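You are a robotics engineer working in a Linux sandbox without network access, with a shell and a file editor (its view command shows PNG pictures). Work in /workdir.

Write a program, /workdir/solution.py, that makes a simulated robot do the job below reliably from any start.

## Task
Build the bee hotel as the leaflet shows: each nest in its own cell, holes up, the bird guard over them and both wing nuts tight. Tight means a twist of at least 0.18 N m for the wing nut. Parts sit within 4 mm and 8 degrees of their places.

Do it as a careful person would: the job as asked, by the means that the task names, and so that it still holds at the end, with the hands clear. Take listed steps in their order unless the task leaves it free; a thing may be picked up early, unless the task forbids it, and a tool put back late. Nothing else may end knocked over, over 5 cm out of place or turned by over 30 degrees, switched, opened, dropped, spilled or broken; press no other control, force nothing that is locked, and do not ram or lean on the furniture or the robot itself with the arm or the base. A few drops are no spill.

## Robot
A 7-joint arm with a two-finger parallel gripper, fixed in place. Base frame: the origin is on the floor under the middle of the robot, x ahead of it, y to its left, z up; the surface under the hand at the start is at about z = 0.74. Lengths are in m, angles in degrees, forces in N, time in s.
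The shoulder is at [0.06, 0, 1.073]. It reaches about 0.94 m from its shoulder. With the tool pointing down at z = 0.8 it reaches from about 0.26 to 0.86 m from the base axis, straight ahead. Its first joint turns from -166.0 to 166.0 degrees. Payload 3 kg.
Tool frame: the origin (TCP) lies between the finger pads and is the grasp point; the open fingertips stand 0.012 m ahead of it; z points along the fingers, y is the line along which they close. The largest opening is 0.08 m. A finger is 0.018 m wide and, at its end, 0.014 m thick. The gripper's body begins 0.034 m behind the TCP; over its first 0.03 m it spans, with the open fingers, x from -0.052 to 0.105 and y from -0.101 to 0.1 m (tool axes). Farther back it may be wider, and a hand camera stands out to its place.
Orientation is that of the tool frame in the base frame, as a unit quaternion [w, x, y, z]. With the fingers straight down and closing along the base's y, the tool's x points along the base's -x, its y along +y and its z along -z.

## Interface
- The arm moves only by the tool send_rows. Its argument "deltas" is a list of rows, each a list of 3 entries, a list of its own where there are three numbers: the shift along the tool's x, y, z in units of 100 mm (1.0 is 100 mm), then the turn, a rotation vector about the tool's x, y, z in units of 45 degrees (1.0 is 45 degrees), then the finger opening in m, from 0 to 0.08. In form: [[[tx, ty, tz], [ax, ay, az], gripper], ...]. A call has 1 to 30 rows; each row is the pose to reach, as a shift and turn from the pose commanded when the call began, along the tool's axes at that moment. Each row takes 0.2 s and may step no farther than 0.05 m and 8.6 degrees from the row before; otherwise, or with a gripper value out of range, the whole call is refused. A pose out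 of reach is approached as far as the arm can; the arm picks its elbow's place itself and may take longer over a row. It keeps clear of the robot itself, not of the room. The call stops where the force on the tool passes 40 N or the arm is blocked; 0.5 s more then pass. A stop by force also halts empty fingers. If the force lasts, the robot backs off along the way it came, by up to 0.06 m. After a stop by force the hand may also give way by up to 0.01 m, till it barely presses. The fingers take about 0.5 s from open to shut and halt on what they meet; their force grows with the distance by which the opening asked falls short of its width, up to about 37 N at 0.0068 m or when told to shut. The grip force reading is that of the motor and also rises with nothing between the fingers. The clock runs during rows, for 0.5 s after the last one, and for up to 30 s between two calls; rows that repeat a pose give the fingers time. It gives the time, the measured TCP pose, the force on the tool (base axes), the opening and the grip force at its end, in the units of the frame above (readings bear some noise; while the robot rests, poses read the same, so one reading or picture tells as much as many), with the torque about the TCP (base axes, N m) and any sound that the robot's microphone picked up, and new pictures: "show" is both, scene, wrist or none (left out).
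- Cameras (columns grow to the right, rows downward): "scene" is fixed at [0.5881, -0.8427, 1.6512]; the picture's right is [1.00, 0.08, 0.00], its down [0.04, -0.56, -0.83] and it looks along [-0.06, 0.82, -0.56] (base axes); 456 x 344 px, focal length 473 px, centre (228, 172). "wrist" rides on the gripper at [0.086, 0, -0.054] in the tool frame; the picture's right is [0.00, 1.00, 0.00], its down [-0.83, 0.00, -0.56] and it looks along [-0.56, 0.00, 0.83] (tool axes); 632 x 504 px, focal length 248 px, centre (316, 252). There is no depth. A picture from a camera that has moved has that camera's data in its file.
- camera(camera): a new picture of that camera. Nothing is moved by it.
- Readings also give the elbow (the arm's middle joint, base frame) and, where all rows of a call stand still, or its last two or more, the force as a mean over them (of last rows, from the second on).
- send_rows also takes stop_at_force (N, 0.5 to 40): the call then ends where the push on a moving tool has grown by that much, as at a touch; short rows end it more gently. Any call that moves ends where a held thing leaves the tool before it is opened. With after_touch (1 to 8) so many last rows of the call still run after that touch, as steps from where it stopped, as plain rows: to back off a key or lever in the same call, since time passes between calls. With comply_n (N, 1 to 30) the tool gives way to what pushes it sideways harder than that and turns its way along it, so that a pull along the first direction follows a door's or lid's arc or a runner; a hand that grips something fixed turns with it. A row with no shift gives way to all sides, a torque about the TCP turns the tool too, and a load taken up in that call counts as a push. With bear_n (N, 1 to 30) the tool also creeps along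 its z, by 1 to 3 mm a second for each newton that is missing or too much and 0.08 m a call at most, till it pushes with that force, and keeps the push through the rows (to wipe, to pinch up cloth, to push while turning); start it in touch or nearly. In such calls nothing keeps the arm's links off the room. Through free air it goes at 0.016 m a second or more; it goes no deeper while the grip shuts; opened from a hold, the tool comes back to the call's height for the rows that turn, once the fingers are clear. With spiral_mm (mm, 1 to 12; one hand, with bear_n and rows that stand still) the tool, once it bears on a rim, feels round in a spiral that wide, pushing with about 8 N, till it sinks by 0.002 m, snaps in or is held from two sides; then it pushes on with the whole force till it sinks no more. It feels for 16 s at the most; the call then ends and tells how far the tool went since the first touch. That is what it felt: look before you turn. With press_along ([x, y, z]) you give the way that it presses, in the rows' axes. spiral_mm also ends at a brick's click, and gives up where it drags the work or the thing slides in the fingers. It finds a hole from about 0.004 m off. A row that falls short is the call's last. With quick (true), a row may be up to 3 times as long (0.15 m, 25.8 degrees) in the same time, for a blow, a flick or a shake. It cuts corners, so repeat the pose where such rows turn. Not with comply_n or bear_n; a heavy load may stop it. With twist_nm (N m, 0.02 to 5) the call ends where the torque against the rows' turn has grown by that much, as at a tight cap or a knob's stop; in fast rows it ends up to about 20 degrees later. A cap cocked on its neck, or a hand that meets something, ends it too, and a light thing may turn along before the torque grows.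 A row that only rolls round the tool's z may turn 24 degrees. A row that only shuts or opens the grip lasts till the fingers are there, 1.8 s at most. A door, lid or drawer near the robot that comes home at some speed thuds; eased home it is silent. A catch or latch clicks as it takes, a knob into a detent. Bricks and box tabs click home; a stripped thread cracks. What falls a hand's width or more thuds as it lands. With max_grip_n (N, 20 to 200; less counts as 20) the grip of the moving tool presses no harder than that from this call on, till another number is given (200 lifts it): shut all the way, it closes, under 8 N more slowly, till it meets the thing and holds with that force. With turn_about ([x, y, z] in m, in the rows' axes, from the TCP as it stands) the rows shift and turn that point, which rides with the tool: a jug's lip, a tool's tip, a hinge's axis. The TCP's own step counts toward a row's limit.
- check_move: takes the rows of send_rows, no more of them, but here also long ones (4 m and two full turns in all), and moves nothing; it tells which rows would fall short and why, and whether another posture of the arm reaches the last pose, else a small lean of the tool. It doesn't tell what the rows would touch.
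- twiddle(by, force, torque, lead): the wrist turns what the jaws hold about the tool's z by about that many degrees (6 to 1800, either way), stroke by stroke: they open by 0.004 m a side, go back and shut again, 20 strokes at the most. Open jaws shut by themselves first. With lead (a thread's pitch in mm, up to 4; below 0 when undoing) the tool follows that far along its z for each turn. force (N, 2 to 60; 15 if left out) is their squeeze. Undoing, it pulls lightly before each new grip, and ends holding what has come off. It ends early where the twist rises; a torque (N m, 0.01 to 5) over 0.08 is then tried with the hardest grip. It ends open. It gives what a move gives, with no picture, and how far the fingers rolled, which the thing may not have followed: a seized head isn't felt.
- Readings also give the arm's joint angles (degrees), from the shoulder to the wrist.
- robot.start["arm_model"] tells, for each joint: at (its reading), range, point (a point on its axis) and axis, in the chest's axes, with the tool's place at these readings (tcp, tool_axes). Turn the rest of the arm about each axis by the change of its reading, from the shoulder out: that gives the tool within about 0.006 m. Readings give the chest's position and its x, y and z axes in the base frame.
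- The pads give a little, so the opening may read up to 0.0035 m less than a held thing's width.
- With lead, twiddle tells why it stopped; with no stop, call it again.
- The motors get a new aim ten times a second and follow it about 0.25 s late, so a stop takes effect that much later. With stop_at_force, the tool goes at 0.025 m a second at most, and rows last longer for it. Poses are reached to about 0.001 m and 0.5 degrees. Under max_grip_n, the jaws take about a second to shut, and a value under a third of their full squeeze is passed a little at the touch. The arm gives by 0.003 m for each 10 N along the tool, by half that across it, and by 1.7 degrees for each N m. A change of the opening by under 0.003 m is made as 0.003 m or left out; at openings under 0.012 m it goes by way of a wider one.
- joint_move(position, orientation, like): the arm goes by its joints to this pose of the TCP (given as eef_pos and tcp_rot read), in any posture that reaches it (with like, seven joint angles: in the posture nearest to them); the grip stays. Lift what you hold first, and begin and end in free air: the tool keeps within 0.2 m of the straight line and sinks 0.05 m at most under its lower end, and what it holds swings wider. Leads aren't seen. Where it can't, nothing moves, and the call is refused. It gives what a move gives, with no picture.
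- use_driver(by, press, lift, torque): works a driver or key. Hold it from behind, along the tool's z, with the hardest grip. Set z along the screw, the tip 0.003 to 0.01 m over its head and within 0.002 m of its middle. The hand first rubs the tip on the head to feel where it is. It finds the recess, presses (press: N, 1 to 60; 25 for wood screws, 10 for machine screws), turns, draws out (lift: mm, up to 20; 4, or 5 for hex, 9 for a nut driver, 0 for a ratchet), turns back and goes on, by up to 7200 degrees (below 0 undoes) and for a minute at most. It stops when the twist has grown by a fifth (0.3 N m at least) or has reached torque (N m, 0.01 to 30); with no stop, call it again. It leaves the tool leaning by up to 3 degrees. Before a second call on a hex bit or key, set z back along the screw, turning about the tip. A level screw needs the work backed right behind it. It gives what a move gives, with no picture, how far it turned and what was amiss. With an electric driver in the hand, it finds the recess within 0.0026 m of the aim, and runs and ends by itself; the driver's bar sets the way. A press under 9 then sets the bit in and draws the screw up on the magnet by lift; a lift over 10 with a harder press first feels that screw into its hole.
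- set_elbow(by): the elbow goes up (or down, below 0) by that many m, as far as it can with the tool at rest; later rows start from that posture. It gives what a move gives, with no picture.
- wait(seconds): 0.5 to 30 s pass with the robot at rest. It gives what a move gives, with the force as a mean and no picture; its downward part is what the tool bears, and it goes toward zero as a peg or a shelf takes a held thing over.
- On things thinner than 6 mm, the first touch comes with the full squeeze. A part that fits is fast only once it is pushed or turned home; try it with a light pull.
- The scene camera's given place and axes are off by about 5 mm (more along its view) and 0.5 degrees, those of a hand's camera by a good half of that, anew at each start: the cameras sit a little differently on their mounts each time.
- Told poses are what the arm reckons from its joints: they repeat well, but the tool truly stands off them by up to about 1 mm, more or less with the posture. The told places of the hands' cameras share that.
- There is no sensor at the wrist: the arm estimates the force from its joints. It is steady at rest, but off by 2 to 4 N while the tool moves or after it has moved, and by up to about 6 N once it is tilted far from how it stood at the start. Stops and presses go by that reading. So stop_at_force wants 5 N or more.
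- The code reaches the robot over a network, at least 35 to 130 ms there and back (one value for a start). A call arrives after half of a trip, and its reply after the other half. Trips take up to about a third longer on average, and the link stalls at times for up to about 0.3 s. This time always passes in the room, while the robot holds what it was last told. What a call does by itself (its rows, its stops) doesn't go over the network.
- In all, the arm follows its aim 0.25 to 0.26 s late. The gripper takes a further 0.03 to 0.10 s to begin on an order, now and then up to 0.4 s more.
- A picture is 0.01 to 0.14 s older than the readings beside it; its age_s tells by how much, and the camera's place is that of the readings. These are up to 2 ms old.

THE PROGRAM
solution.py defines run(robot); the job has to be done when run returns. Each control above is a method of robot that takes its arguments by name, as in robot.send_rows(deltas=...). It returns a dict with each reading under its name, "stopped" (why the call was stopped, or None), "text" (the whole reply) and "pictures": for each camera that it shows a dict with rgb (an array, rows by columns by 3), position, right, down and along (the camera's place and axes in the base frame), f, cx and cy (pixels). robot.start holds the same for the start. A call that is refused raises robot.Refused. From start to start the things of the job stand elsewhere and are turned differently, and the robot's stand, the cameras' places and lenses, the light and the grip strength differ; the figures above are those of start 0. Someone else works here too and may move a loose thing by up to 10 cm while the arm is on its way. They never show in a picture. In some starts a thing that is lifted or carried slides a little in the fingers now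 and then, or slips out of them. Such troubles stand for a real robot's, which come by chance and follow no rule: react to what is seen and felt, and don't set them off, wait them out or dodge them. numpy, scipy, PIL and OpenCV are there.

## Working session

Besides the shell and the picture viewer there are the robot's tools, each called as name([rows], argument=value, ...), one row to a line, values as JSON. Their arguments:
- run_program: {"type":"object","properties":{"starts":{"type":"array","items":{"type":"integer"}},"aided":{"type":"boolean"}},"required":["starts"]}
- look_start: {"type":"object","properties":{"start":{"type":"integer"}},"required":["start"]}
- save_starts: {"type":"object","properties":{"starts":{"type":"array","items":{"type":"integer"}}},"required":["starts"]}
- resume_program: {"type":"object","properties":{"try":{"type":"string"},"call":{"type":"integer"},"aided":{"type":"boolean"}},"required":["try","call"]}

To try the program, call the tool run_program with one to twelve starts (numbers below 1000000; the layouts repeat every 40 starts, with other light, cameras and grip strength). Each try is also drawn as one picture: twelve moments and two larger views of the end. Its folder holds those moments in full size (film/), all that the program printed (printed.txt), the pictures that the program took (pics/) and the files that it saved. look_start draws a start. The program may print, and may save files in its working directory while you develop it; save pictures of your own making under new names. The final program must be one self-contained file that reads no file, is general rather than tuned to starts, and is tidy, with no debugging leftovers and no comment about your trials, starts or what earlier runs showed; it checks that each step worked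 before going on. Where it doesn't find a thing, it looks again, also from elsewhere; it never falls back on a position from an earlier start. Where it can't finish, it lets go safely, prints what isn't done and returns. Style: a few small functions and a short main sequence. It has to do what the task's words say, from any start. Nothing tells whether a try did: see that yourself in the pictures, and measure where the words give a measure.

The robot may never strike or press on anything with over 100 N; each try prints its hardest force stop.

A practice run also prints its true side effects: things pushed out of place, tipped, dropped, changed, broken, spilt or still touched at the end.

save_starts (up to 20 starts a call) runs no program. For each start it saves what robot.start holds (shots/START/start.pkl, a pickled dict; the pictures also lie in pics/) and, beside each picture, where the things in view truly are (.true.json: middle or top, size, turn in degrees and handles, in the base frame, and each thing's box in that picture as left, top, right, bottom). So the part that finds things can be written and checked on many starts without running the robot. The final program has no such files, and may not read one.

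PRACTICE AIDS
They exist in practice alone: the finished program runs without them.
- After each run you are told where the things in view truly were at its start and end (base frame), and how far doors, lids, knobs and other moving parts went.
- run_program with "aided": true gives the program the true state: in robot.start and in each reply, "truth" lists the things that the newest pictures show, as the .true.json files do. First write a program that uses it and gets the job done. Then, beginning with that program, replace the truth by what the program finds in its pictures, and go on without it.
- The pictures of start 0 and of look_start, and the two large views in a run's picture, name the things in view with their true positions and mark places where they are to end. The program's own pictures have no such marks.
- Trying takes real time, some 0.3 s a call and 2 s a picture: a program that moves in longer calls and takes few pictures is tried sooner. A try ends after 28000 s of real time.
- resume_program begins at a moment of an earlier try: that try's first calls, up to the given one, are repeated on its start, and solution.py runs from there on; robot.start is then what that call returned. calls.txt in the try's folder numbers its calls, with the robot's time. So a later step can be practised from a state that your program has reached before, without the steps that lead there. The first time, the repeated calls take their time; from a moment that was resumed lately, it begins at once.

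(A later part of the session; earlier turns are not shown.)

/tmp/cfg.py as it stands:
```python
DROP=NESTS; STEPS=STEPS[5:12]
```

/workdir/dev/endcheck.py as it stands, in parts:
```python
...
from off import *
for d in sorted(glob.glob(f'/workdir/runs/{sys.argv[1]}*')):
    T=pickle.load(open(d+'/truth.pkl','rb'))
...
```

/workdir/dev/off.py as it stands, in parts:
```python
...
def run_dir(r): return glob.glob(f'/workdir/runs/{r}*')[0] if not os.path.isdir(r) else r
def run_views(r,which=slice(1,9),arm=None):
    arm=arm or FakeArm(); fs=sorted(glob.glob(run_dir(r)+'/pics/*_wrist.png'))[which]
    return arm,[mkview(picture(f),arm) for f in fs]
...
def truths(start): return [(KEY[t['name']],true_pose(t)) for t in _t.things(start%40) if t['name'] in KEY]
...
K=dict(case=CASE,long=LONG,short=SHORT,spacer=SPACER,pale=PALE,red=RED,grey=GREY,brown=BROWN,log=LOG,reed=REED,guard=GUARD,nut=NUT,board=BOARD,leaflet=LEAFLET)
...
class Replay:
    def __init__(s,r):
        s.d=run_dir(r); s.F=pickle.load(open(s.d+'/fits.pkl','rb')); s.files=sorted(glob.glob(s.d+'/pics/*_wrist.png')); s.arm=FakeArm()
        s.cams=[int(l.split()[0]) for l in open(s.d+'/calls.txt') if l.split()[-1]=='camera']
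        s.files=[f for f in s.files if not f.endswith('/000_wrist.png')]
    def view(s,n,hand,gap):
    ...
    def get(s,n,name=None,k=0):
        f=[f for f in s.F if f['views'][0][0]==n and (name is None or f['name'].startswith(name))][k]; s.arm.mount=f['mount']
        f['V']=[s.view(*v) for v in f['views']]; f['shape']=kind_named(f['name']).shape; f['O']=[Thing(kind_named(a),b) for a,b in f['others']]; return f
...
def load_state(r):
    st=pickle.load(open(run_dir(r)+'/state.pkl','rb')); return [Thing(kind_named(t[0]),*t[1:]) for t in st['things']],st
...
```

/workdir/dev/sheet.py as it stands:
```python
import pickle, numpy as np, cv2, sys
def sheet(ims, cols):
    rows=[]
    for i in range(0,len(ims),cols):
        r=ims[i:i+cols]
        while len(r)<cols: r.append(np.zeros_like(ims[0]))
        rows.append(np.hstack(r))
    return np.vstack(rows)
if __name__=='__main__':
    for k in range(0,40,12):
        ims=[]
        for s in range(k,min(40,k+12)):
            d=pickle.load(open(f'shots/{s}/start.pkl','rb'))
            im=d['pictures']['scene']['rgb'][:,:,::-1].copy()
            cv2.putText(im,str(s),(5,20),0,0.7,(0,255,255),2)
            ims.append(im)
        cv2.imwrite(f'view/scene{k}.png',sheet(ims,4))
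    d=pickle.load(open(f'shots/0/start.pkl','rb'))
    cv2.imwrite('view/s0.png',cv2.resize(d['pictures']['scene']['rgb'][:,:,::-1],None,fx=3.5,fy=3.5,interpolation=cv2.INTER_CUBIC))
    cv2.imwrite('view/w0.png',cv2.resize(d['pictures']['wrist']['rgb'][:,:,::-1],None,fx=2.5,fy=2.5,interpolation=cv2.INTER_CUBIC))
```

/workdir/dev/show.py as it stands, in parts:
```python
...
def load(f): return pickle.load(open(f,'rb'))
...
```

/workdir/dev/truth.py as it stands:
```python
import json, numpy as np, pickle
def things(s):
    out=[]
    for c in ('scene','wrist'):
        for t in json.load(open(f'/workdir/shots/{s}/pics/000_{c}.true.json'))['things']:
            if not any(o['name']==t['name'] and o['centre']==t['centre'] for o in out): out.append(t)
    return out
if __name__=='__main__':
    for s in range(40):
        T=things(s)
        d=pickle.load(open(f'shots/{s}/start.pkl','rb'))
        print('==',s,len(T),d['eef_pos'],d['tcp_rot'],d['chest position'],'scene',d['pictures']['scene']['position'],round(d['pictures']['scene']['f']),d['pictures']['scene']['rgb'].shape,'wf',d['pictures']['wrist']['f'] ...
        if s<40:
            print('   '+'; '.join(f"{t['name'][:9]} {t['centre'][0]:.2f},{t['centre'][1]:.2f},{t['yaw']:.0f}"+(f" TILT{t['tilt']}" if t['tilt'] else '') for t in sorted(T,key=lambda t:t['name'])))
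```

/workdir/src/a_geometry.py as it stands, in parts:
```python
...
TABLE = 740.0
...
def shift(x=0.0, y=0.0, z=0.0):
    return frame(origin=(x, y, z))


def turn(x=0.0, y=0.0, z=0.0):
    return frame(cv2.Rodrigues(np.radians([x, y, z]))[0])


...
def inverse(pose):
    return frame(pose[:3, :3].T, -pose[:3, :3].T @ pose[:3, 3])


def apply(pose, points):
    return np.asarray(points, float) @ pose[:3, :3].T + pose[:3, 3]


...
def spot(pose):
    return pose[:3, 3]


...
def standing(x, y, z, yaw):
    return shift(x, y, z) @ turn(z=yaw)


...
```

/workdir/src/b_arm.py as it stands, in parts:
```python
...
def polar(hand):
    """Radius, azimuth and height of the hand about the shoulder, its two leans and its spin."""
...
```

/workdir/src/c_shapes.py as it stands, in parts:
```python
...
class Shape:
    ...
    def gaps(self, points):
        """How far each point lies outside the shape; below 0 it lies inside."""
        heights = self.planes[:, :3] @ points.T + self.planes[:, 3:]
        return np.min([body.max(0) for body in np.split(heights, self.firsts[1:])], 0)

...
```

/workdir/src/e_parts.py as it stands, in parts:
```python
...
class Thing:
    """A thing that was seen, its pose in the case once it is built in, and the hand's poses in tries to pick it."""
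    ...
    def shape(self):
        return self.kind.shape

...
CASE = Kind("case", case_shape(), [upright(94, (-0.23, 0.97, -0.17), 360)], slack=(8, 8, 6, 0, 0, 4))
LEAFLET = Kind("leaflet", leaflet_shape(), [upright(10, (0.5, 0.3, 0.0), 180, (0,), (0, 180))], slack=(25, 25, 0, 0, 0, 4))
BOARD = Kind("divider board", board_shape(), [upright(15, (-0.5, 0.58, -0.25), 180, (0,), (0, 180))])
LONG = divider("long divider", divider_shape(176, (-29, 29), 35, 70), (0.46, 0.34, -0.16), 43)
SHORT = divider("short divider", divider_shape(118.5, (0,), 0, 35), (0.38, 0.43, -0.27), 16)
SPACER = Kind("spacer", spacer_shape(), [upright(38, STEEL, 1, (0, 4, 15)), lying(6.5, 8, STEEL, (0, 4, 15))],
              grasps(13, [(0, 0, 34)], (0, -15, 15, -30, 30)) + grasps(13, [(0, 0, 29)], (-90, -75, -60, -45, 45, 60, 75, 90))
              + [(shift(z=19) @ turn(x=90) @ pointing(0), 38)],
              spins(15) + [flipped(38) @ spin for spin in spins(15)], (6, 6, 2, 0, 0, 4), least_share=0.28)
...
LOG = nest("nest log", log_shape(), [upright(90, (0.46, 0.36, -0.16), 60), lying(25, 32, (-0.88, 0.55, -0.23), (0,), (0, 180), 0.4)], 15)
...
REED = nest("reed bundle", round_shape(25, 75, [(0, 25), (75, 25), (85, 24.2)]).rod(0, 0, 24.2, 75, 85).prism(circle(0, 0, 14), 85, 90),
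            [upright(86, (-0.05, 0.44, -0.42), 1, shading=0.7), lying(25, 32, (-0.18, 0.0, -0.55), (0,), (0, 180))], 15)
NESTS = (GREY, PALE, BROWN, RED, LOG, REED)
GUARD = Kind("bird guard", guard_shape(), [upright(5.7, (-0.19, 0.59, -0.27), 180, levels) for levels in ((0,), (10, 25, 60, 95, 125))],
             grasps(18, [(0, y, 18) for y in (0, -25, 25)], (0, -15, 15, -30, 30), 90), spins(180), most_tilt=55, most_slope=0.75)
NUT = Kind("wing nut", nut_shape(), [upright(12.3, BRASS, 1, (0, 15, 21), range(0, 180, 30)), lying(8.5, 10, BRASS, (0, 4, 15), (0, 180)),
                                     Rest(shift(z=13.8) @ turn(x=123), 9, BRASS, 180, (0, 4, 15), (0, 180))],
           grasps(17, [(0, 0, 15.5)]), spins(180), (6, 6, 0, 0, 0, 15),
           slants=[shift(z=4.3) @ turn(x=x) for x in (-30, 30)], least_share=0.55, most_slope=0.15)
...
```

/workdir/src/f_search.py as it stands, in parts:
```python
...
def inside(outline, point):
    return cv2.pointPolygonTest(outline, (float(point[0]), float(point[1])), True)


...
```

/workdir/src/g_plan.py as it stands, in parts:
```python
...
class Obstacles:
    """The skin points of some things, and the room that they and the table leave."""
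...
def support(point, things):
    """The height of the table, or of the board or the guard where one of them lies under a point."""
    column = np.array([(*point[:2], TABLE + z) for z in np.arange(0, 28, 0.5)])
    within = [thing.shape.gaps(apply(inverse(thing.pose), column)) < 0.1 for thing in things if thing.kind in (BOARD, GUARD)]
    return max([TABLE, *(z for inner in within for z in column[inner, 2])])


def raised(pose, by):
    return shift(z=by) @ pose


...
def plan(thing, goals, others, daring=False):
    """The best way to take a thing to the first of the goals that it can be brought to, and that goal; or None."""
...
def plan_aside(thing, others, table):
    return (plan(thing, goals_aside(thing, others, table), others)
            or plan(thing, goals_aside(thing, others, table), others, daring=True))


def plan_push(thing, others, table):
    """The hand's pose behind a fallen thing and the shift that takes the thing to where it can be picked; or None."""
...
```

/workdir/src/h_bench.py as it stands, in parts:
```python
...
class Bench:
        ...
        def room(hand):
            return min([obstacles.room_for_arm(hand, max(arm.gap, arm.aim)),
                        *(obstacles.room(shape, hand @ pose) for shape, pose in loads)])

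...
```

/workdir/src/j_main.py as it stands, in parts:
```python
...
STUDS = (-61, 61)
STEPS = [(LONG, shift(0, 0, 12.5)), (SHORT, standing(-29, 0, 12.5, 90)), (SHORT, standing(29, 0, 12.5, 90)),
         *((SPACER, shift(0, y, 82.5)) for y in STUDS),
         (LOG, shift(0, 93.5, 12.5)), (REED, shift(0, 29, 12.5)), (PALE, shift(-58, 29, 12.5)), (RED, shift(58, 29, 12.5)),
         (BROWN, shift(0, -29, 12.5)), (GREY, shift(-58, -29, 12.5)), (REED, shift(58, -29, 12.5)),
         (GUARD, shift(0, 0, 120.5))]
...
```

```bash
cd /workdir && ls runs/049_start85 && tail -5 runs/049_start85/calls.txt && ls runs/049_start85/pics | tail -30 | grep png | tr '\n' ' '; cat dev/pics.py; sed -n 222,240p runs/048_start81/calls.txt
```

```text
calls.txt
film
film.png
pics
printed.txt
solution.py
592 973.0 s camera
593 974.8 s send_rows
594 974.9 s camera
595 984.0 s send_rows
596 984.8 s send_rows
613_wrist.png 615_wrist.png 617_wrist.png 619_wrist.png 625_wrist.png 627_wrist.png 629_wrist.png 631_wrist.png 633_wrist.png 635_wrist.png 637_wrist.png 639_wrist.png 641_wrist.png 643_wrist.png 645_wrist.png """dev/pics.py RUN:call... : wrist pictures side by side."""
import sys; sys.path.insert(0,'/workdir/dev')
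from off import *
ims=[]
for a in sys.argv[1:]:
    r,n=a.split(':'); R=Replay(r); n=min(R.cams,key=lambda c:abs(c-int(n)))
    im=cv2.imread(R.files[R.cams.index(n)])[:340,100:530].copy(); cv2.putText(im,f'{r[-2:]}:{n}',(5,25),0,0.8,(0,255,255),2); ims.append(im)
while len(ims)%3: ims.append(ims[0]*0)
cv2.imwrite('/workdir/view/a.png',np.vstack([np.hstack(ims[i:i+3]) for i in range(0,len(ims),3)]))
222 388.3 s send_rows
223 391.4 s send_rows
224 393.1 s send_rows
225 394.8 s send_rows
226 400.0 s send_rows
227 404.4 s send_rows
228 408.2 s send_rows
229 408.3 s camera
230 409.8 s send_rows
231 409.9 s camera
232 411.2 s send_rows
233 411.3 s camera
234 412.6 s send_rows
235 413.6 s send_rows
236 414.8 s send_rows
237 416.2 s send_rows
238 419.0 s send_rows
239 419.1 s camera
240 424.2 s send_rows
```

View /workdir/runs/049_start85/film.png

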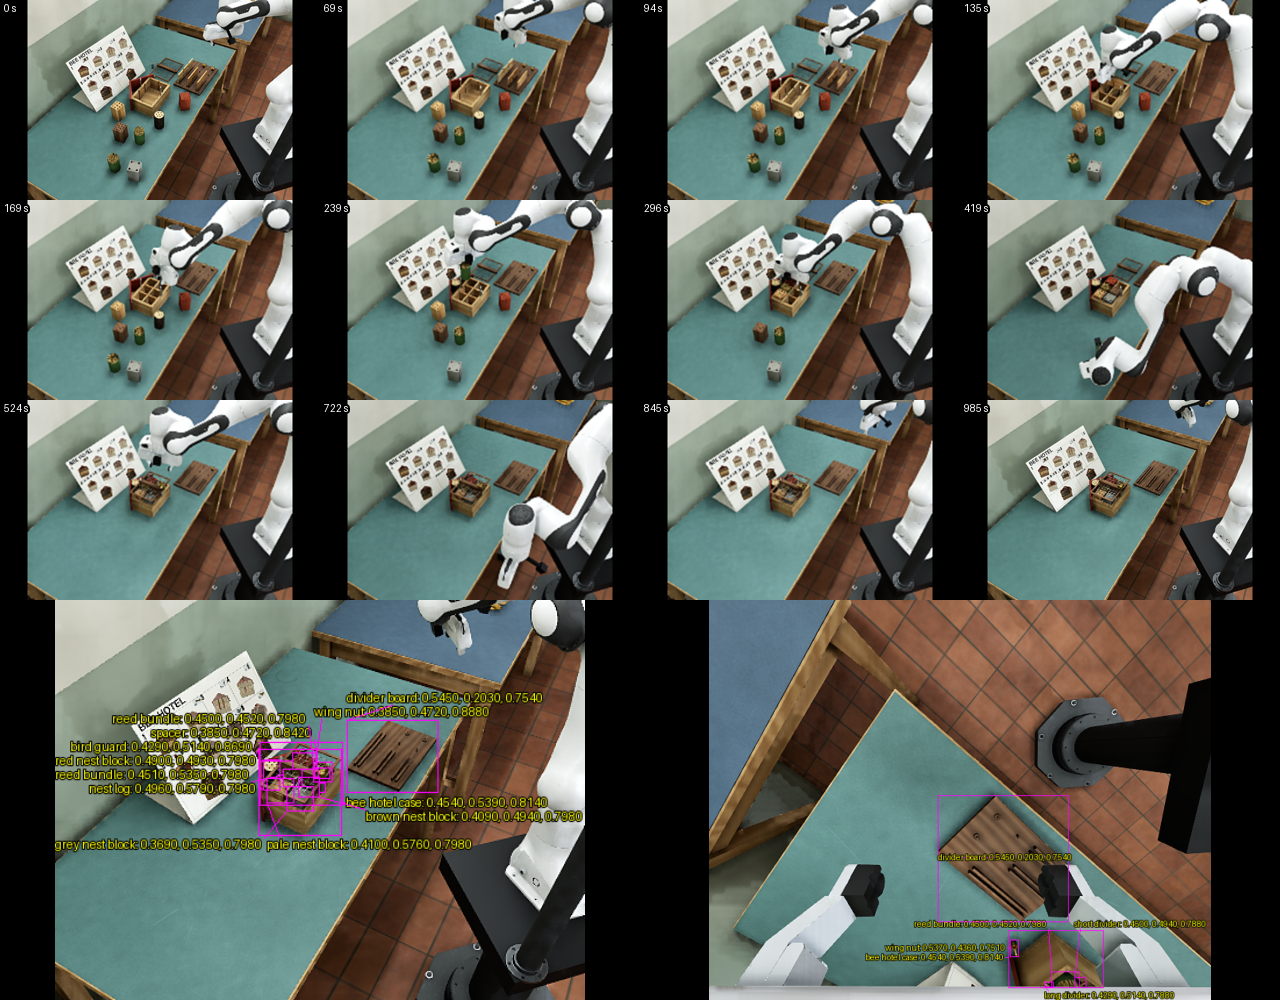

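```bash
cd /workdir && awk '$4=="camera"{print $1}' runs/049_start85/calls.txt | tr '\n' ' ' | cut -c1-2000; echo; grep -n "wait" runs/049_start85/calls.txt | head; cat > dev/raw.py <<'EOF'
"""dev/raw.py RUN call... : wrist pictures of a run without instrumentation."""
import sys,glob,cv2,numpy as np
d=glob.glob(f'/workdir/runs/{sys.argv[1]}*')[0]
files=[f for f in sorted(glob.glob(d+'/pics/*_wrist.png')) if not f.endswith('/000_wrist.png')]
cams=[int(l.split()[0]) for l in open(d+'/calls.txt') if l.split()[-1]=='camera']
ims=[]
for a in sys.argv[2:]:
    n=min(cams,key=lambda c:abs(c-int(a))); im=cv2.imread(files[cams.index(n)])[:400,50:580]; im=cv2.resize(im,(424,320),interpolation=cv2.INTER_AREA); cv2.putText(im,f'{n}',(5,25),0,0.8,(0,255,255),2); ims.append(im)
while len(ims)%3: ims.append(ims[0]*0)
cv2.imwrite('/workdir/view/a.png',np.vstack([np.hstack(ims[i:i+3]) for i in range(0,len(ims),3)]))
EOF
```

```text
2 4 6 8 10 12 14 16 18 20 22 24 26 28 34 36 41 43 45 52 54 59 61 63 69 71 76 78 81 87 89 94 96 99 105 107 112 114 116 122 124 130 132 134 140 142 148 150 152 158 160 165 167 169 175 177 182 184 186 192 194 200 202 204 210 212 217 219 221 230 232 234 237 241 243 246 253 255 261 263 270 272 277 279 282 288 290 295 297 300 306 308 315 318 320 386 389 399 401 403 405 407 409 411 413 415 417 419 424 426 428 430 432 434 436 438 440 442 444 449 451 453 455 457 459 461 463 465 467 469 474 476 478 480 482 484 486 488 490 492 494 499 501 503 505 507 509 511 513 515 517 519 524 526 528 530 532 534 536 538 540 542 544 549 551 553 555 557 559 561 563 565 567 569 574 576 578 580 582 584 586 588 590 592 594 

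370:370 640.2 s wait
372:372 642.5 s wait
375:375 646.2 s wait
377:377 648.5 s wait
380:380 652.2 s wait
382:382 654.5 s wait
```

```bash
cd /workdir && sed -n 383,400p runs/049_start85/calls.txt | tr '\n' ';'; python dev/raw.py 049_start85 386 389 399 401 403 426
```

```text
383 655.5 s send_rows;384 656.8 s send_rows;385 660.9 s send_rows;386 660.9 s camera;387 662.8 s send_rows;388 664.8 s send_rows;389 664.8 s camera;390 666.0 s send_rows;391 668.0 s send_rows;392 669.1 s send_rows;393 670.3 s send_rows;394 674.2 s send_rows;395 675.1 s send_rows;396 676.1 s send_rows;397 677.0 s send_rows;398 681.9 s send_rows;399 682.0 s camera;400 685.4 s send_rows;
```

View /workdir/view/a.png

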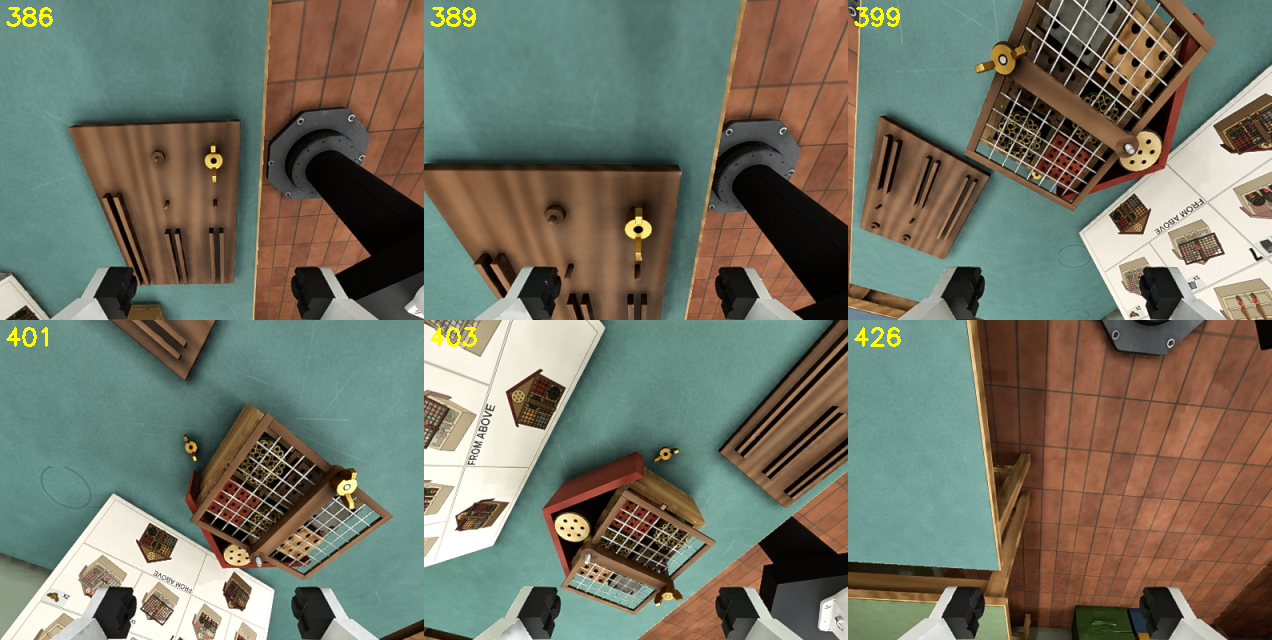

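```bash
cd /workdir && cat > /tmp/t.py <<'EOF'
exec(open('/workdir/dev/off.py').read())
d=run_dir('048_start81')
J=pickle.load(open(d+'/joints.pkl','rb'))
for j in J:
    if 216<=j[0]<=230: print(j)
T=pickle.load(open(d+'/truth.pkl','rb'))
for n in sorted(T):
    if 195<n<232: print(n,[(x['name'],x['centre'],x['tilt']) for x in T[n] if 'nest' in x['name'] and ('brown' in x['name'] or 'grey' in x['name'] or 'red' in x['name']) or 'reed' in x['name']])
EOF
python /tmp/t.py; sed -n 236,253p runs/048_start81/log.txt | cut -c1-220; grep -n "\[223\]" runs/048_start81/log.txt
```

```text
(216, 'send_rows', [75.5, 58.0, 15.8, 68.7, 26.7, 24.2, -60.7], [0.1027, 0.8504, 0.8903], [0.1161, 0.3059, 1.1731])
(218, 'send_rows', [98.0, 65.8, -14.4, 62.4, -31.3, 14.5, -120.8], [0.0626, 0.8709, 0.8518], [0.0351, 0.321, 1.13])
(219, 'send_rows', [98.0, 65.7, -14.3, 62.5, -31.3, 14.5, -120.8], [0.0627, 0.8709, 0.8519], [0.0351, 0.321, 1.13])
(220, 'send_rows', [98.0, 69.2, -14.9, 59.9, -31.5, 13.8, -119.5], [0.0623, 0.8706, 0.8274], [0.036, 0.3232, 1.1109])
(222, 'send_rows', [98.6, 69.9, -16.1, 60.1, -31.8, 12.9, -117.4], [0.0617, 0.8684, 0.8189], [0.0341, 0.3239, 1.1072])
(223, 'send_rows', [97.7, 78.8, -16.5, 51.4, -31.6, 12.9, -115.8], [0.0618, 0.8686, 0.7644], [0.04, 0.3257, 1.057])
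(224, 'send_rows', [97.7, 78.8, -16.6, 51.6, -31.7, 13.0, -115.8], [0.0618, 0.8682, 0.7642], [0.04, 0.3257, 1.057])
(225, 'send_rows', [98.2, 72.0, -15.7, 58.1, -32.9, 13.2, -116.5], [0.0615, 0.8678, 0.8034], [0.036, 0.3251, 1.095])
(226, 'send_rows', [76.5, 49.1, -34.4, 90.5, -17.2, 36.2, -92.6], [0.5945, 0.5146, 0.8765], [0.1709, 0.2648, 1.2281])
(227, 'send_rows', [59.2, 53.3, -49.9, 98.8, -6.5, 54.5, -70.7], [0.6961, 0.0848, 0.8635], [0.2601, 0.213, 1.219])
(228, 'send_rows', [56.3, 61.4, -46.2, 95.4, -4.2, 51.1, -67.7], [0.6969, 0.0873, 0.7908], [0.2779, 0.2211, 1.1741])
(230, 'send_rows', [55.0, 62.8, -44.7, 95.4, -3.7, 48.9, -67.2], [0.6949, 0.0832, 0.7692], [0.284, 0.2189, 1.165])
197 [('reed bundle', [0.393, 0.507, 0.798], 0), ('red nest block', [0.058, 0.838, 0.785], 0), ('grey nest block', [0.209, 0.628, 0.785], 0), ('brown nest block', [0.316, 0.848, 0.785], 0), ('reed bundle', [0.096, 0.691, 0.785], 0)]
206 [('reed bundle', [0.393, 0.507, 0.798], 0), ('red nest block', [0.069, 0.908, 0.765], 90), ('grey nest block', [0.209, 0.628, 0.785], 0), ('brown nest block', [0.316, 0.848, 0.785], 0), ('reed bundle', [0.096, 0.691, 0.785], 0)]
208 [('reed bundle', [0.393, 0.507, 0.798], 0), ('red nest block', [0.069, 0.908, 0.765], 90), ('grey nest block', [0.209, 0.628, 0.785], 0), ('brown nest block', [0.316, 0.848, 0.785], 0), ('reed bundle', [0.096, 0.691, 0.785], 0)]
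210 [('reed bundle', [0.393, 0.507, 0.798], 0), ('red nest block', [0.069, 0.908, 0.765], 90), ('grey nest block', [0.209, 0.628, 0.785], 0), ('brown nest block', [0.316, 0.848, 0.785], 0), ('reed bundle', [0.096, 0.691, 0.785], 0)]
213 [('reed bundle', [0.393, 0.507, 0.798], 0), ('red nest block', [0.069, 0.908, 0.765], 90), ('grey nest block', [0.209, 0.628, 0.785], 0), ('brown nest block', [0.316, 0.848, 0.785], 0), ('reed bundle', [0.096, 0.691, 0.785], 0)]
215 [('reed bundle', [0.393, 0.507, 0.798], 0), ('red nest block', [0.069, 0.908, 0.765], 90), ('grey nest block', [0.209, 0.628, 0.785], 0), ('brown nest block', [0.316, 0.848, 0.785], 0), ('reed bundle', [0.096, 0.691, 0.785], 0)]
217 [('reed bundle', [0.393, 0.507, 0.798], 0), ('red nest block', [0.069, 0.908, 0.765], 90), ('grey nest block', [0.209, 0.628, 0.785], 0), ('brown nest block', [0.316, 0.848, 0.785], 0), ('reed bundle', [0.096, 0.691, 0.785], 0)]
221 [('reed bundle', [0.393, 0.507, 0.798], 0), ('red nest block', [0.069, 0.908, 0.765], 90), ('grey nest block', [0.209, 0.628, 0.785], 0), ('brown nest block', [0.316, 0.848, 0.785], 0), ('reed bundle', [0.096, 0.691, 0.785], 0)]
229 [('reed bundle', [0.393, 0.507, 0.798], 0), ('red nest block', [0.7, 0.044, 0.779], 111), ('grey nest block', [0.209, 0.628, 0.785], 0), ('brown nest block', [0.375, 0.831, 0.765], 90), ('reed bundle', [0.097, 0.691, 0.785], 0)]
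231 [('reed bundle', [0.393, 0.507, 0.798], 0), ('red nest block', [0.698, 0.039, 0.768], 94), ('grey nest block', [0.209, 0.628, 0.785], 0), ('brown nest block', [0.375, 0.831, 0.765], 90), ('reed bundle', [0.097, 0.691, 0.785], 0)]
[186]    fit pale nest block hand 0.65 [-0.79 -0.14 -0.13  0.16 -0.6   0.1 ] [186]
[186]    fit case  0.92 [ 0.34  0.16 -0.   -0.   -0.    0.06] [186]
[188]    TRUE held pale nest block err(tool) [ 1.2  -0.01 -0.58] tilt 1 believed 0.0
[188]    fit pale nest block hand 0.66 [ 0.19  0.03 -0.27 -0.13 -0.13 -0.03] [188]
[188]    fit pale nest block hand 0.67 [ 0.22  0.07 -0.28 -0.21 -0.14 -0.26] [188]
[188]    fit pale nest block hand 0.66 [ 0.18  0.05 -0.24 -0.19 -0.12 -0.21] [188]
[188]    fit case  0.97 [ 0.05  0.   -0.    0.   -0.   -0.04] [188]
[189]   lined up rise 1 [549.66  57.28 912.24   0.     0.    -7.36] in case [-58.   29.   12.5   0.    0.    0. ] 
[190]   feel True left [-0. -0.  0.] 
[191]   grip 57.8 gap 57.8 f 0.1 
[193]    fit pale nest block  0.91 [ 0.28  0.42 -0.73  0.05  0.11 -0.13] [193]
[193] === build_in pale nest block True t=336.9 
[193]  plan red nest block [838.48  90.22 825.    -2.53 -14.78  -9.72] g [ 0.  0. 85.] w 50 goal [665.4   55.97 752.5 ] up 1.0 
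[195]    fit red nest block  0.89 [ 0.7  -1.29 -0.   -0.   -0.   -0.12] [195]
[197]    fit red nest block  0.67 [-0.2  -0.04 -0.   -0.   -0.   -0.01] [197]
[197]    fit red nest block  0.78 [ 0.06  0.01 -0.   -0.   -0.    0.  ] [197, 195]
[199]   feel True left [0. 0. 0.] 
[200]   grip 0 gap 50.0 f 37.0 
277:[223]   CALL send_rows {'stop_at_force': 8.0} | eef_pos: [0.0618, 0.8686, 0.7644] ; ft_force: [0.2, 1.6, 0.5] ; opening: 0.0619 ; j: [97.7, 78.8, -16.5, 51.4, -31.6, 12.9, -115.8] ; the forearm leant on something, up to 13 N ; stops so far: 1 ; stopped in row 11: the arm was blocked;  is now the measured one
278:[223]   feel False left [-0.59  0.6  -0.6 ] 
```

```bash
cd /workdir && ls dev; cat > dev/mc.py <<'EOF'
"""dev/mc.py KIND N SEED : how often a dropped part has no plan."""
import sys; exec(open('/workdir/dev/off.py').read())
name,N,seed=sys.argv[1],int(sys.argv[2]),int(sys.argv[3]); dice=np.random.default_rng(seed); kind=K[name]
RUNS=sorted(glob.glob('/workdir/runs/04[3478]_start*'))
def scene(run):
    things,st=load_state(run); start=int(run.split('start')[-1]); tr=truths(start)
    case=things[0]; fixed=[t for t in things if t.kind in (CASE,LEAFLET,BOARD)]
    order=[k for k,_ in STEPS]+[NUT,NUT]; seats=[s for _,s in STEPS]+[shift(0,y,136.5) for y in STUDS]
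    idx=dice.choice([i for i,k in enumerate(order) if k is kind]); pool=[(K[n],p) for n,p in tr if n!='case']; out=list(fixed)
    for i,(k,s) in enumerate(zip(order,seats)):
        j=next(j for j,(kk,p) in enumerate(pool) if kk is k); _,p=pool.pop(j)
        if i<idx: out.append(Thing(k,case.pose@s,s))
        elif i==idx: home,seat=p,s
        else: out.append(Thing(k,p))
    return out,st['table'],home,seat,case
def sample_pose(others,table,home,goal):
    ob=Obstacles(others)
    for _ in range(500):
        u=dice.uniform(); c=(1-u)*spot(home)+u*spot(goal); c[:2]+=dice.normal(0,55,2)
        if inside(table,c)<15: continue
        rest=kind.rests[0 if dice.random()<0.25 else dice.integers(1,len(kind.rests))]
        att=rest.attitude@(turn(z=dice.uniform(0,360)) if kind in (SPACER,LOG,REED) else np.eye(4))
        level=support(c,others)
        pose=standing(c[0],c[1],level,dice.uniform(0,360))@shift(*-apply(att,kind.shape.middle)[:2])@att
        if level>TABLE+16 or ob.room(kind.shape,raised(pose,1.5))<0.2: continue
        if any(o.shape.gaps(apply(inverse(o.pose),apply(raised(pose,1.5),kind.shape.skin))).min()<0 for o in others): continue
        return pose
res={}; bad=[]
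for n in range(N):
    run=dice.choice(RUNS); others,table,home,seat,case=scene(run); pose=sample_pose(others,table,home,case.pose@seat)
    t=Thing(kind,pose); t0=time.time()
    if (kind in (SPACER,GUARD) or not t.fallen) and plan(t,[case.pose@seat],others): r='direct'
    elif plan_aside(t,others,table): r='aside'
    else:
        tall=[o for o in others if o.kind in (*NESTS,LONG,SHORT,SPACER) and o.seat is None]
        tall.sort(key=lambda o:o.shape.gaps(apply(inverse(o.pose),[t.middle]))[0])
        if any(plan_aside(t,[o for o in others if o not in tall[:c+1]],table) and plan_aside(o,[t]+[x for x in others if x is not o],table) for c,o in enumerate(tall[:4])): r='clear'
        elif plan_push(t,others,table): r='push' if t.fallen else 'push-upright'
        else: r='NONE'
    res[r]=res.get(r,0)+1
    if r in('NONE','push','push-upright'):
        near=min(others,key=lambda o:o.shape.gaps(apply(inverse(o.pose),t.skin)).min())
        print(r,os.path.basename(run),'up',round(pose[2,2],2),'r',round(polar(pose)[0]),'near',near.kind.name,round(near.shape.gaps(apply(inverse(near.pose),t.skin)).min(),1),'at',apply(inverse(near.pose),t.middle).round(0),'axis',(inverse(near.pose)@pose)[:3,2].round(1),'x',(inverse(near.pose)@pose)[:3,0].round(1),f'{time.time()-t0:.0f}s',flush=True)
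        bad.append((r,pose,[(o.kind.name,o.pose,o.seat) for o in others],table,seat))
print(name,res); pickle.dump(bad,open(f'/workdir/data/bad_{name}.pkl','wb'))
EOF
(OMP_NUM_THREADS=1 timeout 560 python dev/mc.py nut 120 1 > /tmp/nut.txt 2>&1 &) ; OMP_NUM_THREADS=1 timeout 560 python dev/mc.py spacer 120 1 > /tmp/sp.txt 2>&1; sleep 1; cat /tmp/sp.txt; cat /tmp/nut.txt
```

```text
ba.py
build.sh
cfg.py
collect.py
dims.py
dims2.py
drop.py
drop2.py
drop3.py
dry.py
endcheck.py
instr.py
l.sh
layouts.py
lg.sh
lib0.py
nl.sh
nutdrill.py
off.py
pics.py
q.pkl
raw.py
resume.py
sheet.py
show.py
src_ctx4
src_ctx5
sub.py
t1.py
t2.py
t3.py
t4.py
t5.py
t6.py
t7.py
t8.py
tdiv.py
tfind.py
tlie.py
tnut.py
tnut2.py
tnut3.py
tnut4.py
topmap.py
tplan.py
tr.sh
truth.py
ttum.py
ttum2.py
tumble.py
why.py
Traceback (most recent call last):
  File "/workdir/dev/mc.py", line 30, in <module>
    run=dice.choice(RUNS); others,table,home,seat,case=scene(run); pose=sample_pose(others,table,home,case.pose@seat)
                                                       ~~~~~^^^^^
  File "/workdir/dev/mc.py", line 11, in scene
    j=next(j for j,(kk,p) in enumerate(pool) if kk is k); _,p=pool.pop(j)
StopIteration
NONE 044_start71 up 0.0 r 521 near divider board 0.0 at [ 37. -87.  24.] axis [-0.7  0.7 -0. ] x [-0.7 -0.7 -0. ] 0s
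Traceback (most recent call last):
  File "/workdir/dev/mc.py", line 30, in <module>
    run=dice.choice(RUNS); others,table,home,seat,case=scene(run); pose=sample_pose(others,table,home,case.pose@seat)
                                                       ~~~~~^^^^^
  File "/workdir/dev/mc.py", line 11, in scene
    j=next(j for j,(kk,p) in enumerate(pool) if kk is k); _,p=pool.pop(j)
StopIteration
```

```bash
cd /workdir && python - <<'EOF'
s=open('dev/mc.py').read()
s=s.replace("j=next(j for j,(kk,p) in enumerate(pool) if kk is k); _,p=pool.pop(j)","j=next((j for j,(kk,p) in enumerate(pool) if kk is k),None)\n        if j is None and i>=idx: return scene(dice.choice(RUNS))\n        p=None if j is None else pool.pop(j)[1]")
open('dev/mc.py','w').write(s)
EOF
cat > dev/mc2.sh <<'EOF'
#!/bin/bash
cd /workdir; export OMP_NUM_THREADS=1 OPENBLAS_NUM_THREADS=1
timeout 560 python dev/mc.py $1 $3 ${4:-1} > /tmp/mc_$1.txt 2>&1 &
timeout 560 python dev/mc.py $2 $3 ${4:-1} > /tmp/mc_$2.txt 2>&1; wait; cat /tmp/mc_$1.txt /tmp/mc_$2.txt
EOF
chmod +x dev/mc2.sh; time dev/mc2.sh nut spacer 120
```

```text
NONE 044_start71 up 0.0 r 521 near divider board 0.0 at [ 37. -87.  24.] axis [-0.7  0.7 -0. ] x [-0.7 -0.7 -0. ] 0s
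NONE 047_start50 up -0.54 r 672 near case 12.2 at [125.   3.   8.] axis [-0.8 -0.3 -0.5] x [ 0.4 -0.9 -0. ] 0s
NONE 043_start61 up 1.0 r 440 near case 5.4 at [ 88. -81.  11.] axis [-0. -0.  1.] x [1.  0.3 0. ] 0s
push 043_start64 up 0.0 r 581 near case 27.4 at [-154.  -10.    9.] axis [ 0.9 -0.4 -0. ] x [0.4 0.9 0. ] 1s
NONE 047_start77 up 1.0 r 493 near divider board 0.0 at [ 59. -75.  26.] axis [-0. -0.  1.] x [-0.6  0.8  0. ] 0s
NONE 044_start68 up -0.54 r 420 near divider board 0.4 at [  89. -167.    8.] axis [ 0.8  0.1 -0.5] x [-0.1  1.  -0. ] 0s
NONE 048_start83 up -0.54 r 687 near case 10.5 at [121.  91.   8.] axis [ 0.7 -0.5 -0.5] x [0.6 0.8 0. ] 1s
NONE 044_start71 up 0.0 r 557 near divider board 0.0 at [-60. -29.  24.] axis [-0.7 -0.7 -0. ] x [ 0.7 -0.7  0. ] 0s
NONE 044_start70 up 1.0 r 695 near divider board 14.7 at [-37.  48.  11.] axis [-0. -0.  1.] x [0.9 0.4 0. ] 1s
NONE 044_start69 up -0.54 r 463 near case 40.7 at [-160.   82.    8.] axis [ 0.8 -0.1 -0.5] x [0.1 1.  0. ] 0s
NONE 047_start77 up 1.0 r 429 near case 18.0 at [138.  32.  11.] axis [-0.  0.  1.] x [ 0.4  0.9 -0. ] 0s
NONE 044_start65 up 1.0 r 489 near divider board -0.0 at [  36. -121.   26.] axis [ 0. -0.  1.] x [0.3 0.9 0. ] 0s
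NONE 047_start76 up 0.0 r 538 near case 9.3 at [126.  -9.   8.] axis [-0.3  0.9  0. ] x [-0.9 -0.3 -0. ] 2s
NONE 044_start71 up -0.54 r 560 near divider board 3.7 at [-117.   -2.    8.] axis [-0.7  0.5 -0.5] x [-0.6 -0.8 -0. ] 0s
NONE 047_start76 up 0.0 r 520 near case 36.8 at [152. -40.   8.] axis [-1.   0.2  0. ] x [-0.2 -1.  -0. ] 2s
NONE 047_start50 up -0.54 r 652 near case 5.7 at [122. -22.   8.] axis [-0.3 -0.8 -0.5] x [ 1.  -0.3 -0. ] 0s
NONE 048_start82 up -0.54 r 439 near case 0.6 at [117.  51.   8.] axis [-0.7  0.4 -0.5] x [-0.5 -0.9 -0. ] 0s
NONE 043_start61 up -0.54 r 619 near case 29.5 at [130. 107.   8.] axis [-0.5  0.7 -0.5] x [-0.8 -0.6 -0. ] 0s
push-upright 044_start65 up 1.0 r 476 near divider board 14.8 at [-123.  -55.   11.] axis [ 0. -0.  1.] x [-0.2  1.   0. ] 0s
NONE 048_start82 up 1.0 r 418 near case 22.3 at [142.  23.  11.] axis [-0. -0.  1.] x [-0.4  0.9 -0. ] 0s
NONE 044_start50 up -0.54 r 557 near divider board 11.6 at [-126.  -54.    8.] axis [-0.8  0.2 -0.5] x [-0.2 -1.  -0. ] 0s
NONE 048_start84 up -0.54 r 637 near case 28.9 at [  26. -117.    8.] axis [-0.7  0.5 -0.5] x [-0.6 -0.8  0. ] 0s
NONE 047_start76 up 1.0 r 509 near case 30.3 at [145. -51.  11.] axis [ 0. -0.  1.] x [-0.9  0.4  0. ] 1s
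NONE 044_start50 up -0.54 r 525 near case 55.2 at [  47. -143.    8.] axis [-0.8  0.3 -0.5] x [-0.4 -0.9 -0. ] 0s
NONE 047_start50 up 1.0 r 771 near case 43.7 at [147. 106.  11.] axis [ 0. -0.  1.] x [-0.7  0.7  0. ] 0s
push 048_start79 up -0.54 r 406 near divider board -0.0 at [ 41. -88.  23.] axis [-0.8  0.1 -0.5] x [-0.1 -1.   0. ] 0s
NONE 048_start78 up -0.54 r 546 near divider board -0.0 at [  2. -32.  23.] axis [ 0.4  0.8 -0.5] x [-0.9  0.4  0. ] 0s
push 044_start49 up -0.54 r 682 near divider board 9.6 at [-51.  53.   8.] axis [-0.8 -0.2 -0.5] x [ 0.2 -1.  -0. ] 0s
push 043_start50 up -0.54 r 557 near divider board 2.6 at [-123.  -42.    8.] axis [ 0.2  0.8 -0.5] x [-1.   0.3 -0. ] 0s
NONE 048_start84 up 0.0 r 641 near case 22.7 at [  30. -110.    9.] axis [-0.7  0.7  0. ] x [-0.7 -0.7  0. ] 1s
NONE 043_start63 up 1.0 r 670 near case 22.8 at [  30. -110.   11.] axis [0. 0. 1.] x [ 0. -1.  0.] 0s
NONE 048_start78 up 1.0 r 684 near case 0.8 at [109.  87.  11.] axis [ 0. -0.  1.] x [-0.6 -0.8  0. ] 1s
NONE 043_start49 up -0.54 r 498 near divider board 9.3 at [-124.  -27.    8.] axis [-0.6  0.6 -0.5] x [-0.7 -0.7 -0. ] 0s
NONE 047_start73 up 0.0 r 709 near case 1.1 at [-57. -82.   8.] axis [ 0.5 -0.8 -0. ] x [0.8 0.5 0. ] 0s
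NONE 043_start58 up -0.54 r 712 near divider board 5.2 at [134.  49.   8.] axis [-0.7 -0.5 -0.5] x [ 0.6 -0.8  0. ] 2s
NONE 047_start50 up -0.54 r 595 near divider board -0.0 at [-54. -22.  23.] axis [-0.   0.8 -0.5] x [-1. -0. -0.] 0s
NONE 043_start58 up -0.54 r 660 near divider board 37.1 at [24. 74.  8.] axis [-0.2  0.8 -0.5] x [-1.  -0.2  0. ] 0s
NONE 048_start79 up 1.0 r 442 near case 26.3 at [141. -37.  11.] axis [ 0. -0.  1.] x [-0.9  0.5  0. ] 1s
NONE 048_start82 up 1.0 r 416 near divider board 4.9 at [-115.  -69.   11.] axis [ 0. -0.  1.] x [ 0.4  0.9 -0. ] 0s
NONE 043_start65 up -0.54 r 615 near divider board 17.6 at [-23.  58.   8.] axis [-0.8  0.3 -0.5] x [-0.4 -0.9 -0. ] 1s
NONE 048_start81 up 1.0 r 485 near divider board 0.0 at [-96. -54.  26.] axis [ 0. -0.  1.] x [-0.8 -0.6 -0. ] 0s
NONE 043_start65 up 1.0 r 673 near case 25.9 at [  27. -103.   11.] axis [-0.  0.  1.] x [-0.9  0.4 -0. ] 1s
NONE 044_start70 up 1.0 r 662 near case 15.6 at [ 36. 162.  11.] axis [-0. -0.  1.] x [-1.  -0.1 -0. ] 1s
NONE 047_start74 up 0.0 r 516 near case 22.5 at [137.   9.   9.] axis [-0.9  0.5 -0. ] x [-0.5 -0.9 -0. ] 2s
NONE 048_start79 up -0.54 r 355 near case 37.4 at [ 124. -125.    8.] axis [-0.8  0.1 -0.5] x [-0.1 -1.  -0. ] 0s
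NONE 043_start61 up -0.54 r 552 near divider board 4.5 at [50. 41.  8.] axis [-0.3  0.8 -0.5] x [-1.  -0.3  0. ] 0s
NONE 048_start79 up 1.0 r 353 near divider board 0.0 at [-71. -94.  26.] axis [0. 0. 1.] x [ 1.  -0.1 -0. ] 0s
NONE 043_start61 up -0.54 r 413 near case 12.5 at [  64. -100.    8.] axis [-0.8  0.4 -0.5] x [-0.4 -0.9 -0. ] 0s
push 043_start64 up 0.0 r 380 near divider board 0.0 at [ -5. -85.  24.] axis [0. 1. 0.] x [-1.  0.  0.] 0s
NONE 047_start74 up -0.54 r 497 near divider board -0.0 at [  70. -102.   23.] axis [ 0.   0.8 -0.5] x [-1.  0.  0.] 0s
NONE 044_start50 up -0.54 r 656 near divider board 2.2 at [-57.  40.   8.] axis [ 0.6  0.5 -0.5] x [-0.6  0.8 -0. ] 1s
nut {'NONE': 45, 'direct': 8, 'aside': 61, 'push': 5, 'push-upright': 1}
NONE 048_start83 up 1.0 r 549 near case 4.8 at [ 15. -78.  19.] axis [ 0. -0.  1.] x [-0.8  0.6  0. ] 36s
NONE 043_start63 up 0.0 r 641 near case 1.0 at [-23. -85.   7.] axis [-0.7 -0.7  0. ] x [ 0.6 -0.7  0.5] 7s
NONE 048_start84 up 0.0 r 488 near case 13.8 at [-126.  -52.    7.] axis [-0.6  0.8  0. ] x [-0.4 -0.3  0.9] 8s
NONE 043_start65 up 0.0 r 535 near case 4.4 at [-117.  -40.    6.] axis [ 0.7 -0.7  0. ] x [-0.6 -0.5  0.6] 9s
NONE 048_start80 up 0.0 r 551 near case 0.1 at [110.  77.   7.] axis [ 1.  -0.2  0. ] x [-0.1 -0.6 -0.8] 7s
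NONE 043_start64 up 0.0 r 744 near leaflet 0.2 at [165. -13.   6.] axis [-0.8 -0.6  0. ] x [ 0.1 -0.2  1. ] 7s
NONE 044_start49 up 0.0 r 611 near case 10.5 at [-24. 147.   6.] axis [-0.6 -0.8  0. ] x [ 0.8 -0.6 -0.2] 8s
NONE 043_start58 up 0.0 r 495 near case 1.5 at [113. -78.   7.] axis [-0.6  0.8 -0. ] x [-0.2 -0.2  1. ] 7s
NONE 044_start71 up 0.0 r 663 near case 2.5 at [ 15. -85.   6.] axis [-0.8  0.6  0. ] x [-0.1 -0.1  1. ] 7s
NONE 043_start50 up 0.0 r 647 near bird guard 7.3 at [-106.  -92.    6.] axis [0.7 0.7 0. ] x [-0.2  0.2  1. ] 8s
spacer {'aside': 54, 'direct': 50, 'NONE': 10, 'clear': 6}
real	3m32.955s
user	4m28.259s
sys	0m2.282s
```

```bash
cd /workdir && cat dev/drop3.py dev/cfg.py; time dev/mc2.sh short red 70 | cut -c1-170
```

```text
# ---- dev: let held things go somewhere on the carry
_send=Arm.send; _dropped=set(); _rng=[None]
def _sd(s,poses,**k):
    b=_B[0]
    if b.held and len(poses)>9 and not k and id(b.held) not in _dropped and b.held.kind in DROP and not b.held.fallen:
        if _rng[0] is None: _rng[0]=np.random.default_rng(int(abs(b.case.pose[0,3])*100))
        n=int(_rng[0].integers(3,len(poses)-3)); flat=len(_dropped)<FLAT
        _dropped.add(id(b.held))
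        if flat:
            p=free_places(b.held,b.besides(b.held),b.table)[1]; b.travel(from_polar(*polar(p)[:2],TABLE+150,0,0,_rng[0].uniform(0,90))); s.go(s.pose@turn(x=35)); poses=[s.pose]*3; n=0
        else: _send(s,poses[:n])
        s.aim=s.gap+10
        try: _send(s,poses[n:n+3])
        except Trouble: pass
        log('=== DEV DROP',b.held.kind.name,n,len(poses)); raise Trouble('dev drop')
    return _send(s,poses,**k)
Arm.send=_sd
DROP=(GUARD,); FLAT=0; STEPS=STEPS[3:5]+STEPS[-1:]; STUDS=()
NONE 047_start73 up 0.0 r 644 near bird guard 14.3 at [  95. -117.    3.] axis [ 0.1 -1.   0. ] x [1.  0.1 0. ] 3s
NONE 048_start84 up 0.0 r 625 near bird guard 0.4 at [-119. -129.    3.] axis [1.  0.1 0. ] x [-0.1  1.   0. ] 4s
short {'direct': 36, 'aside': 32, 'NONE': 2}
red {'aside': 50, 'direct': 18, 'clear': 2}
real	1m50.587s
user	2m30.087s
sys	0m0.449s
```

```bash
cd /workdir && time dev/mc2.sh long reed 60 | cut -c1-170
```

```text
long {'aside': 11, 'direct': 46, 'clear': 3}
NONE 044_start71 up 0.0 r 696 near case 3.4 at [ 19. -99.  25.] axis [-1.   0.1  0. ] x [0.1 0.9 0.5] 5s
reed {'NONE': 1, 'aside': 33, 'direct': 21, 'clear': 5}
real	1m50.752s
user	2m38.930s
sys	0m0.767s
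```

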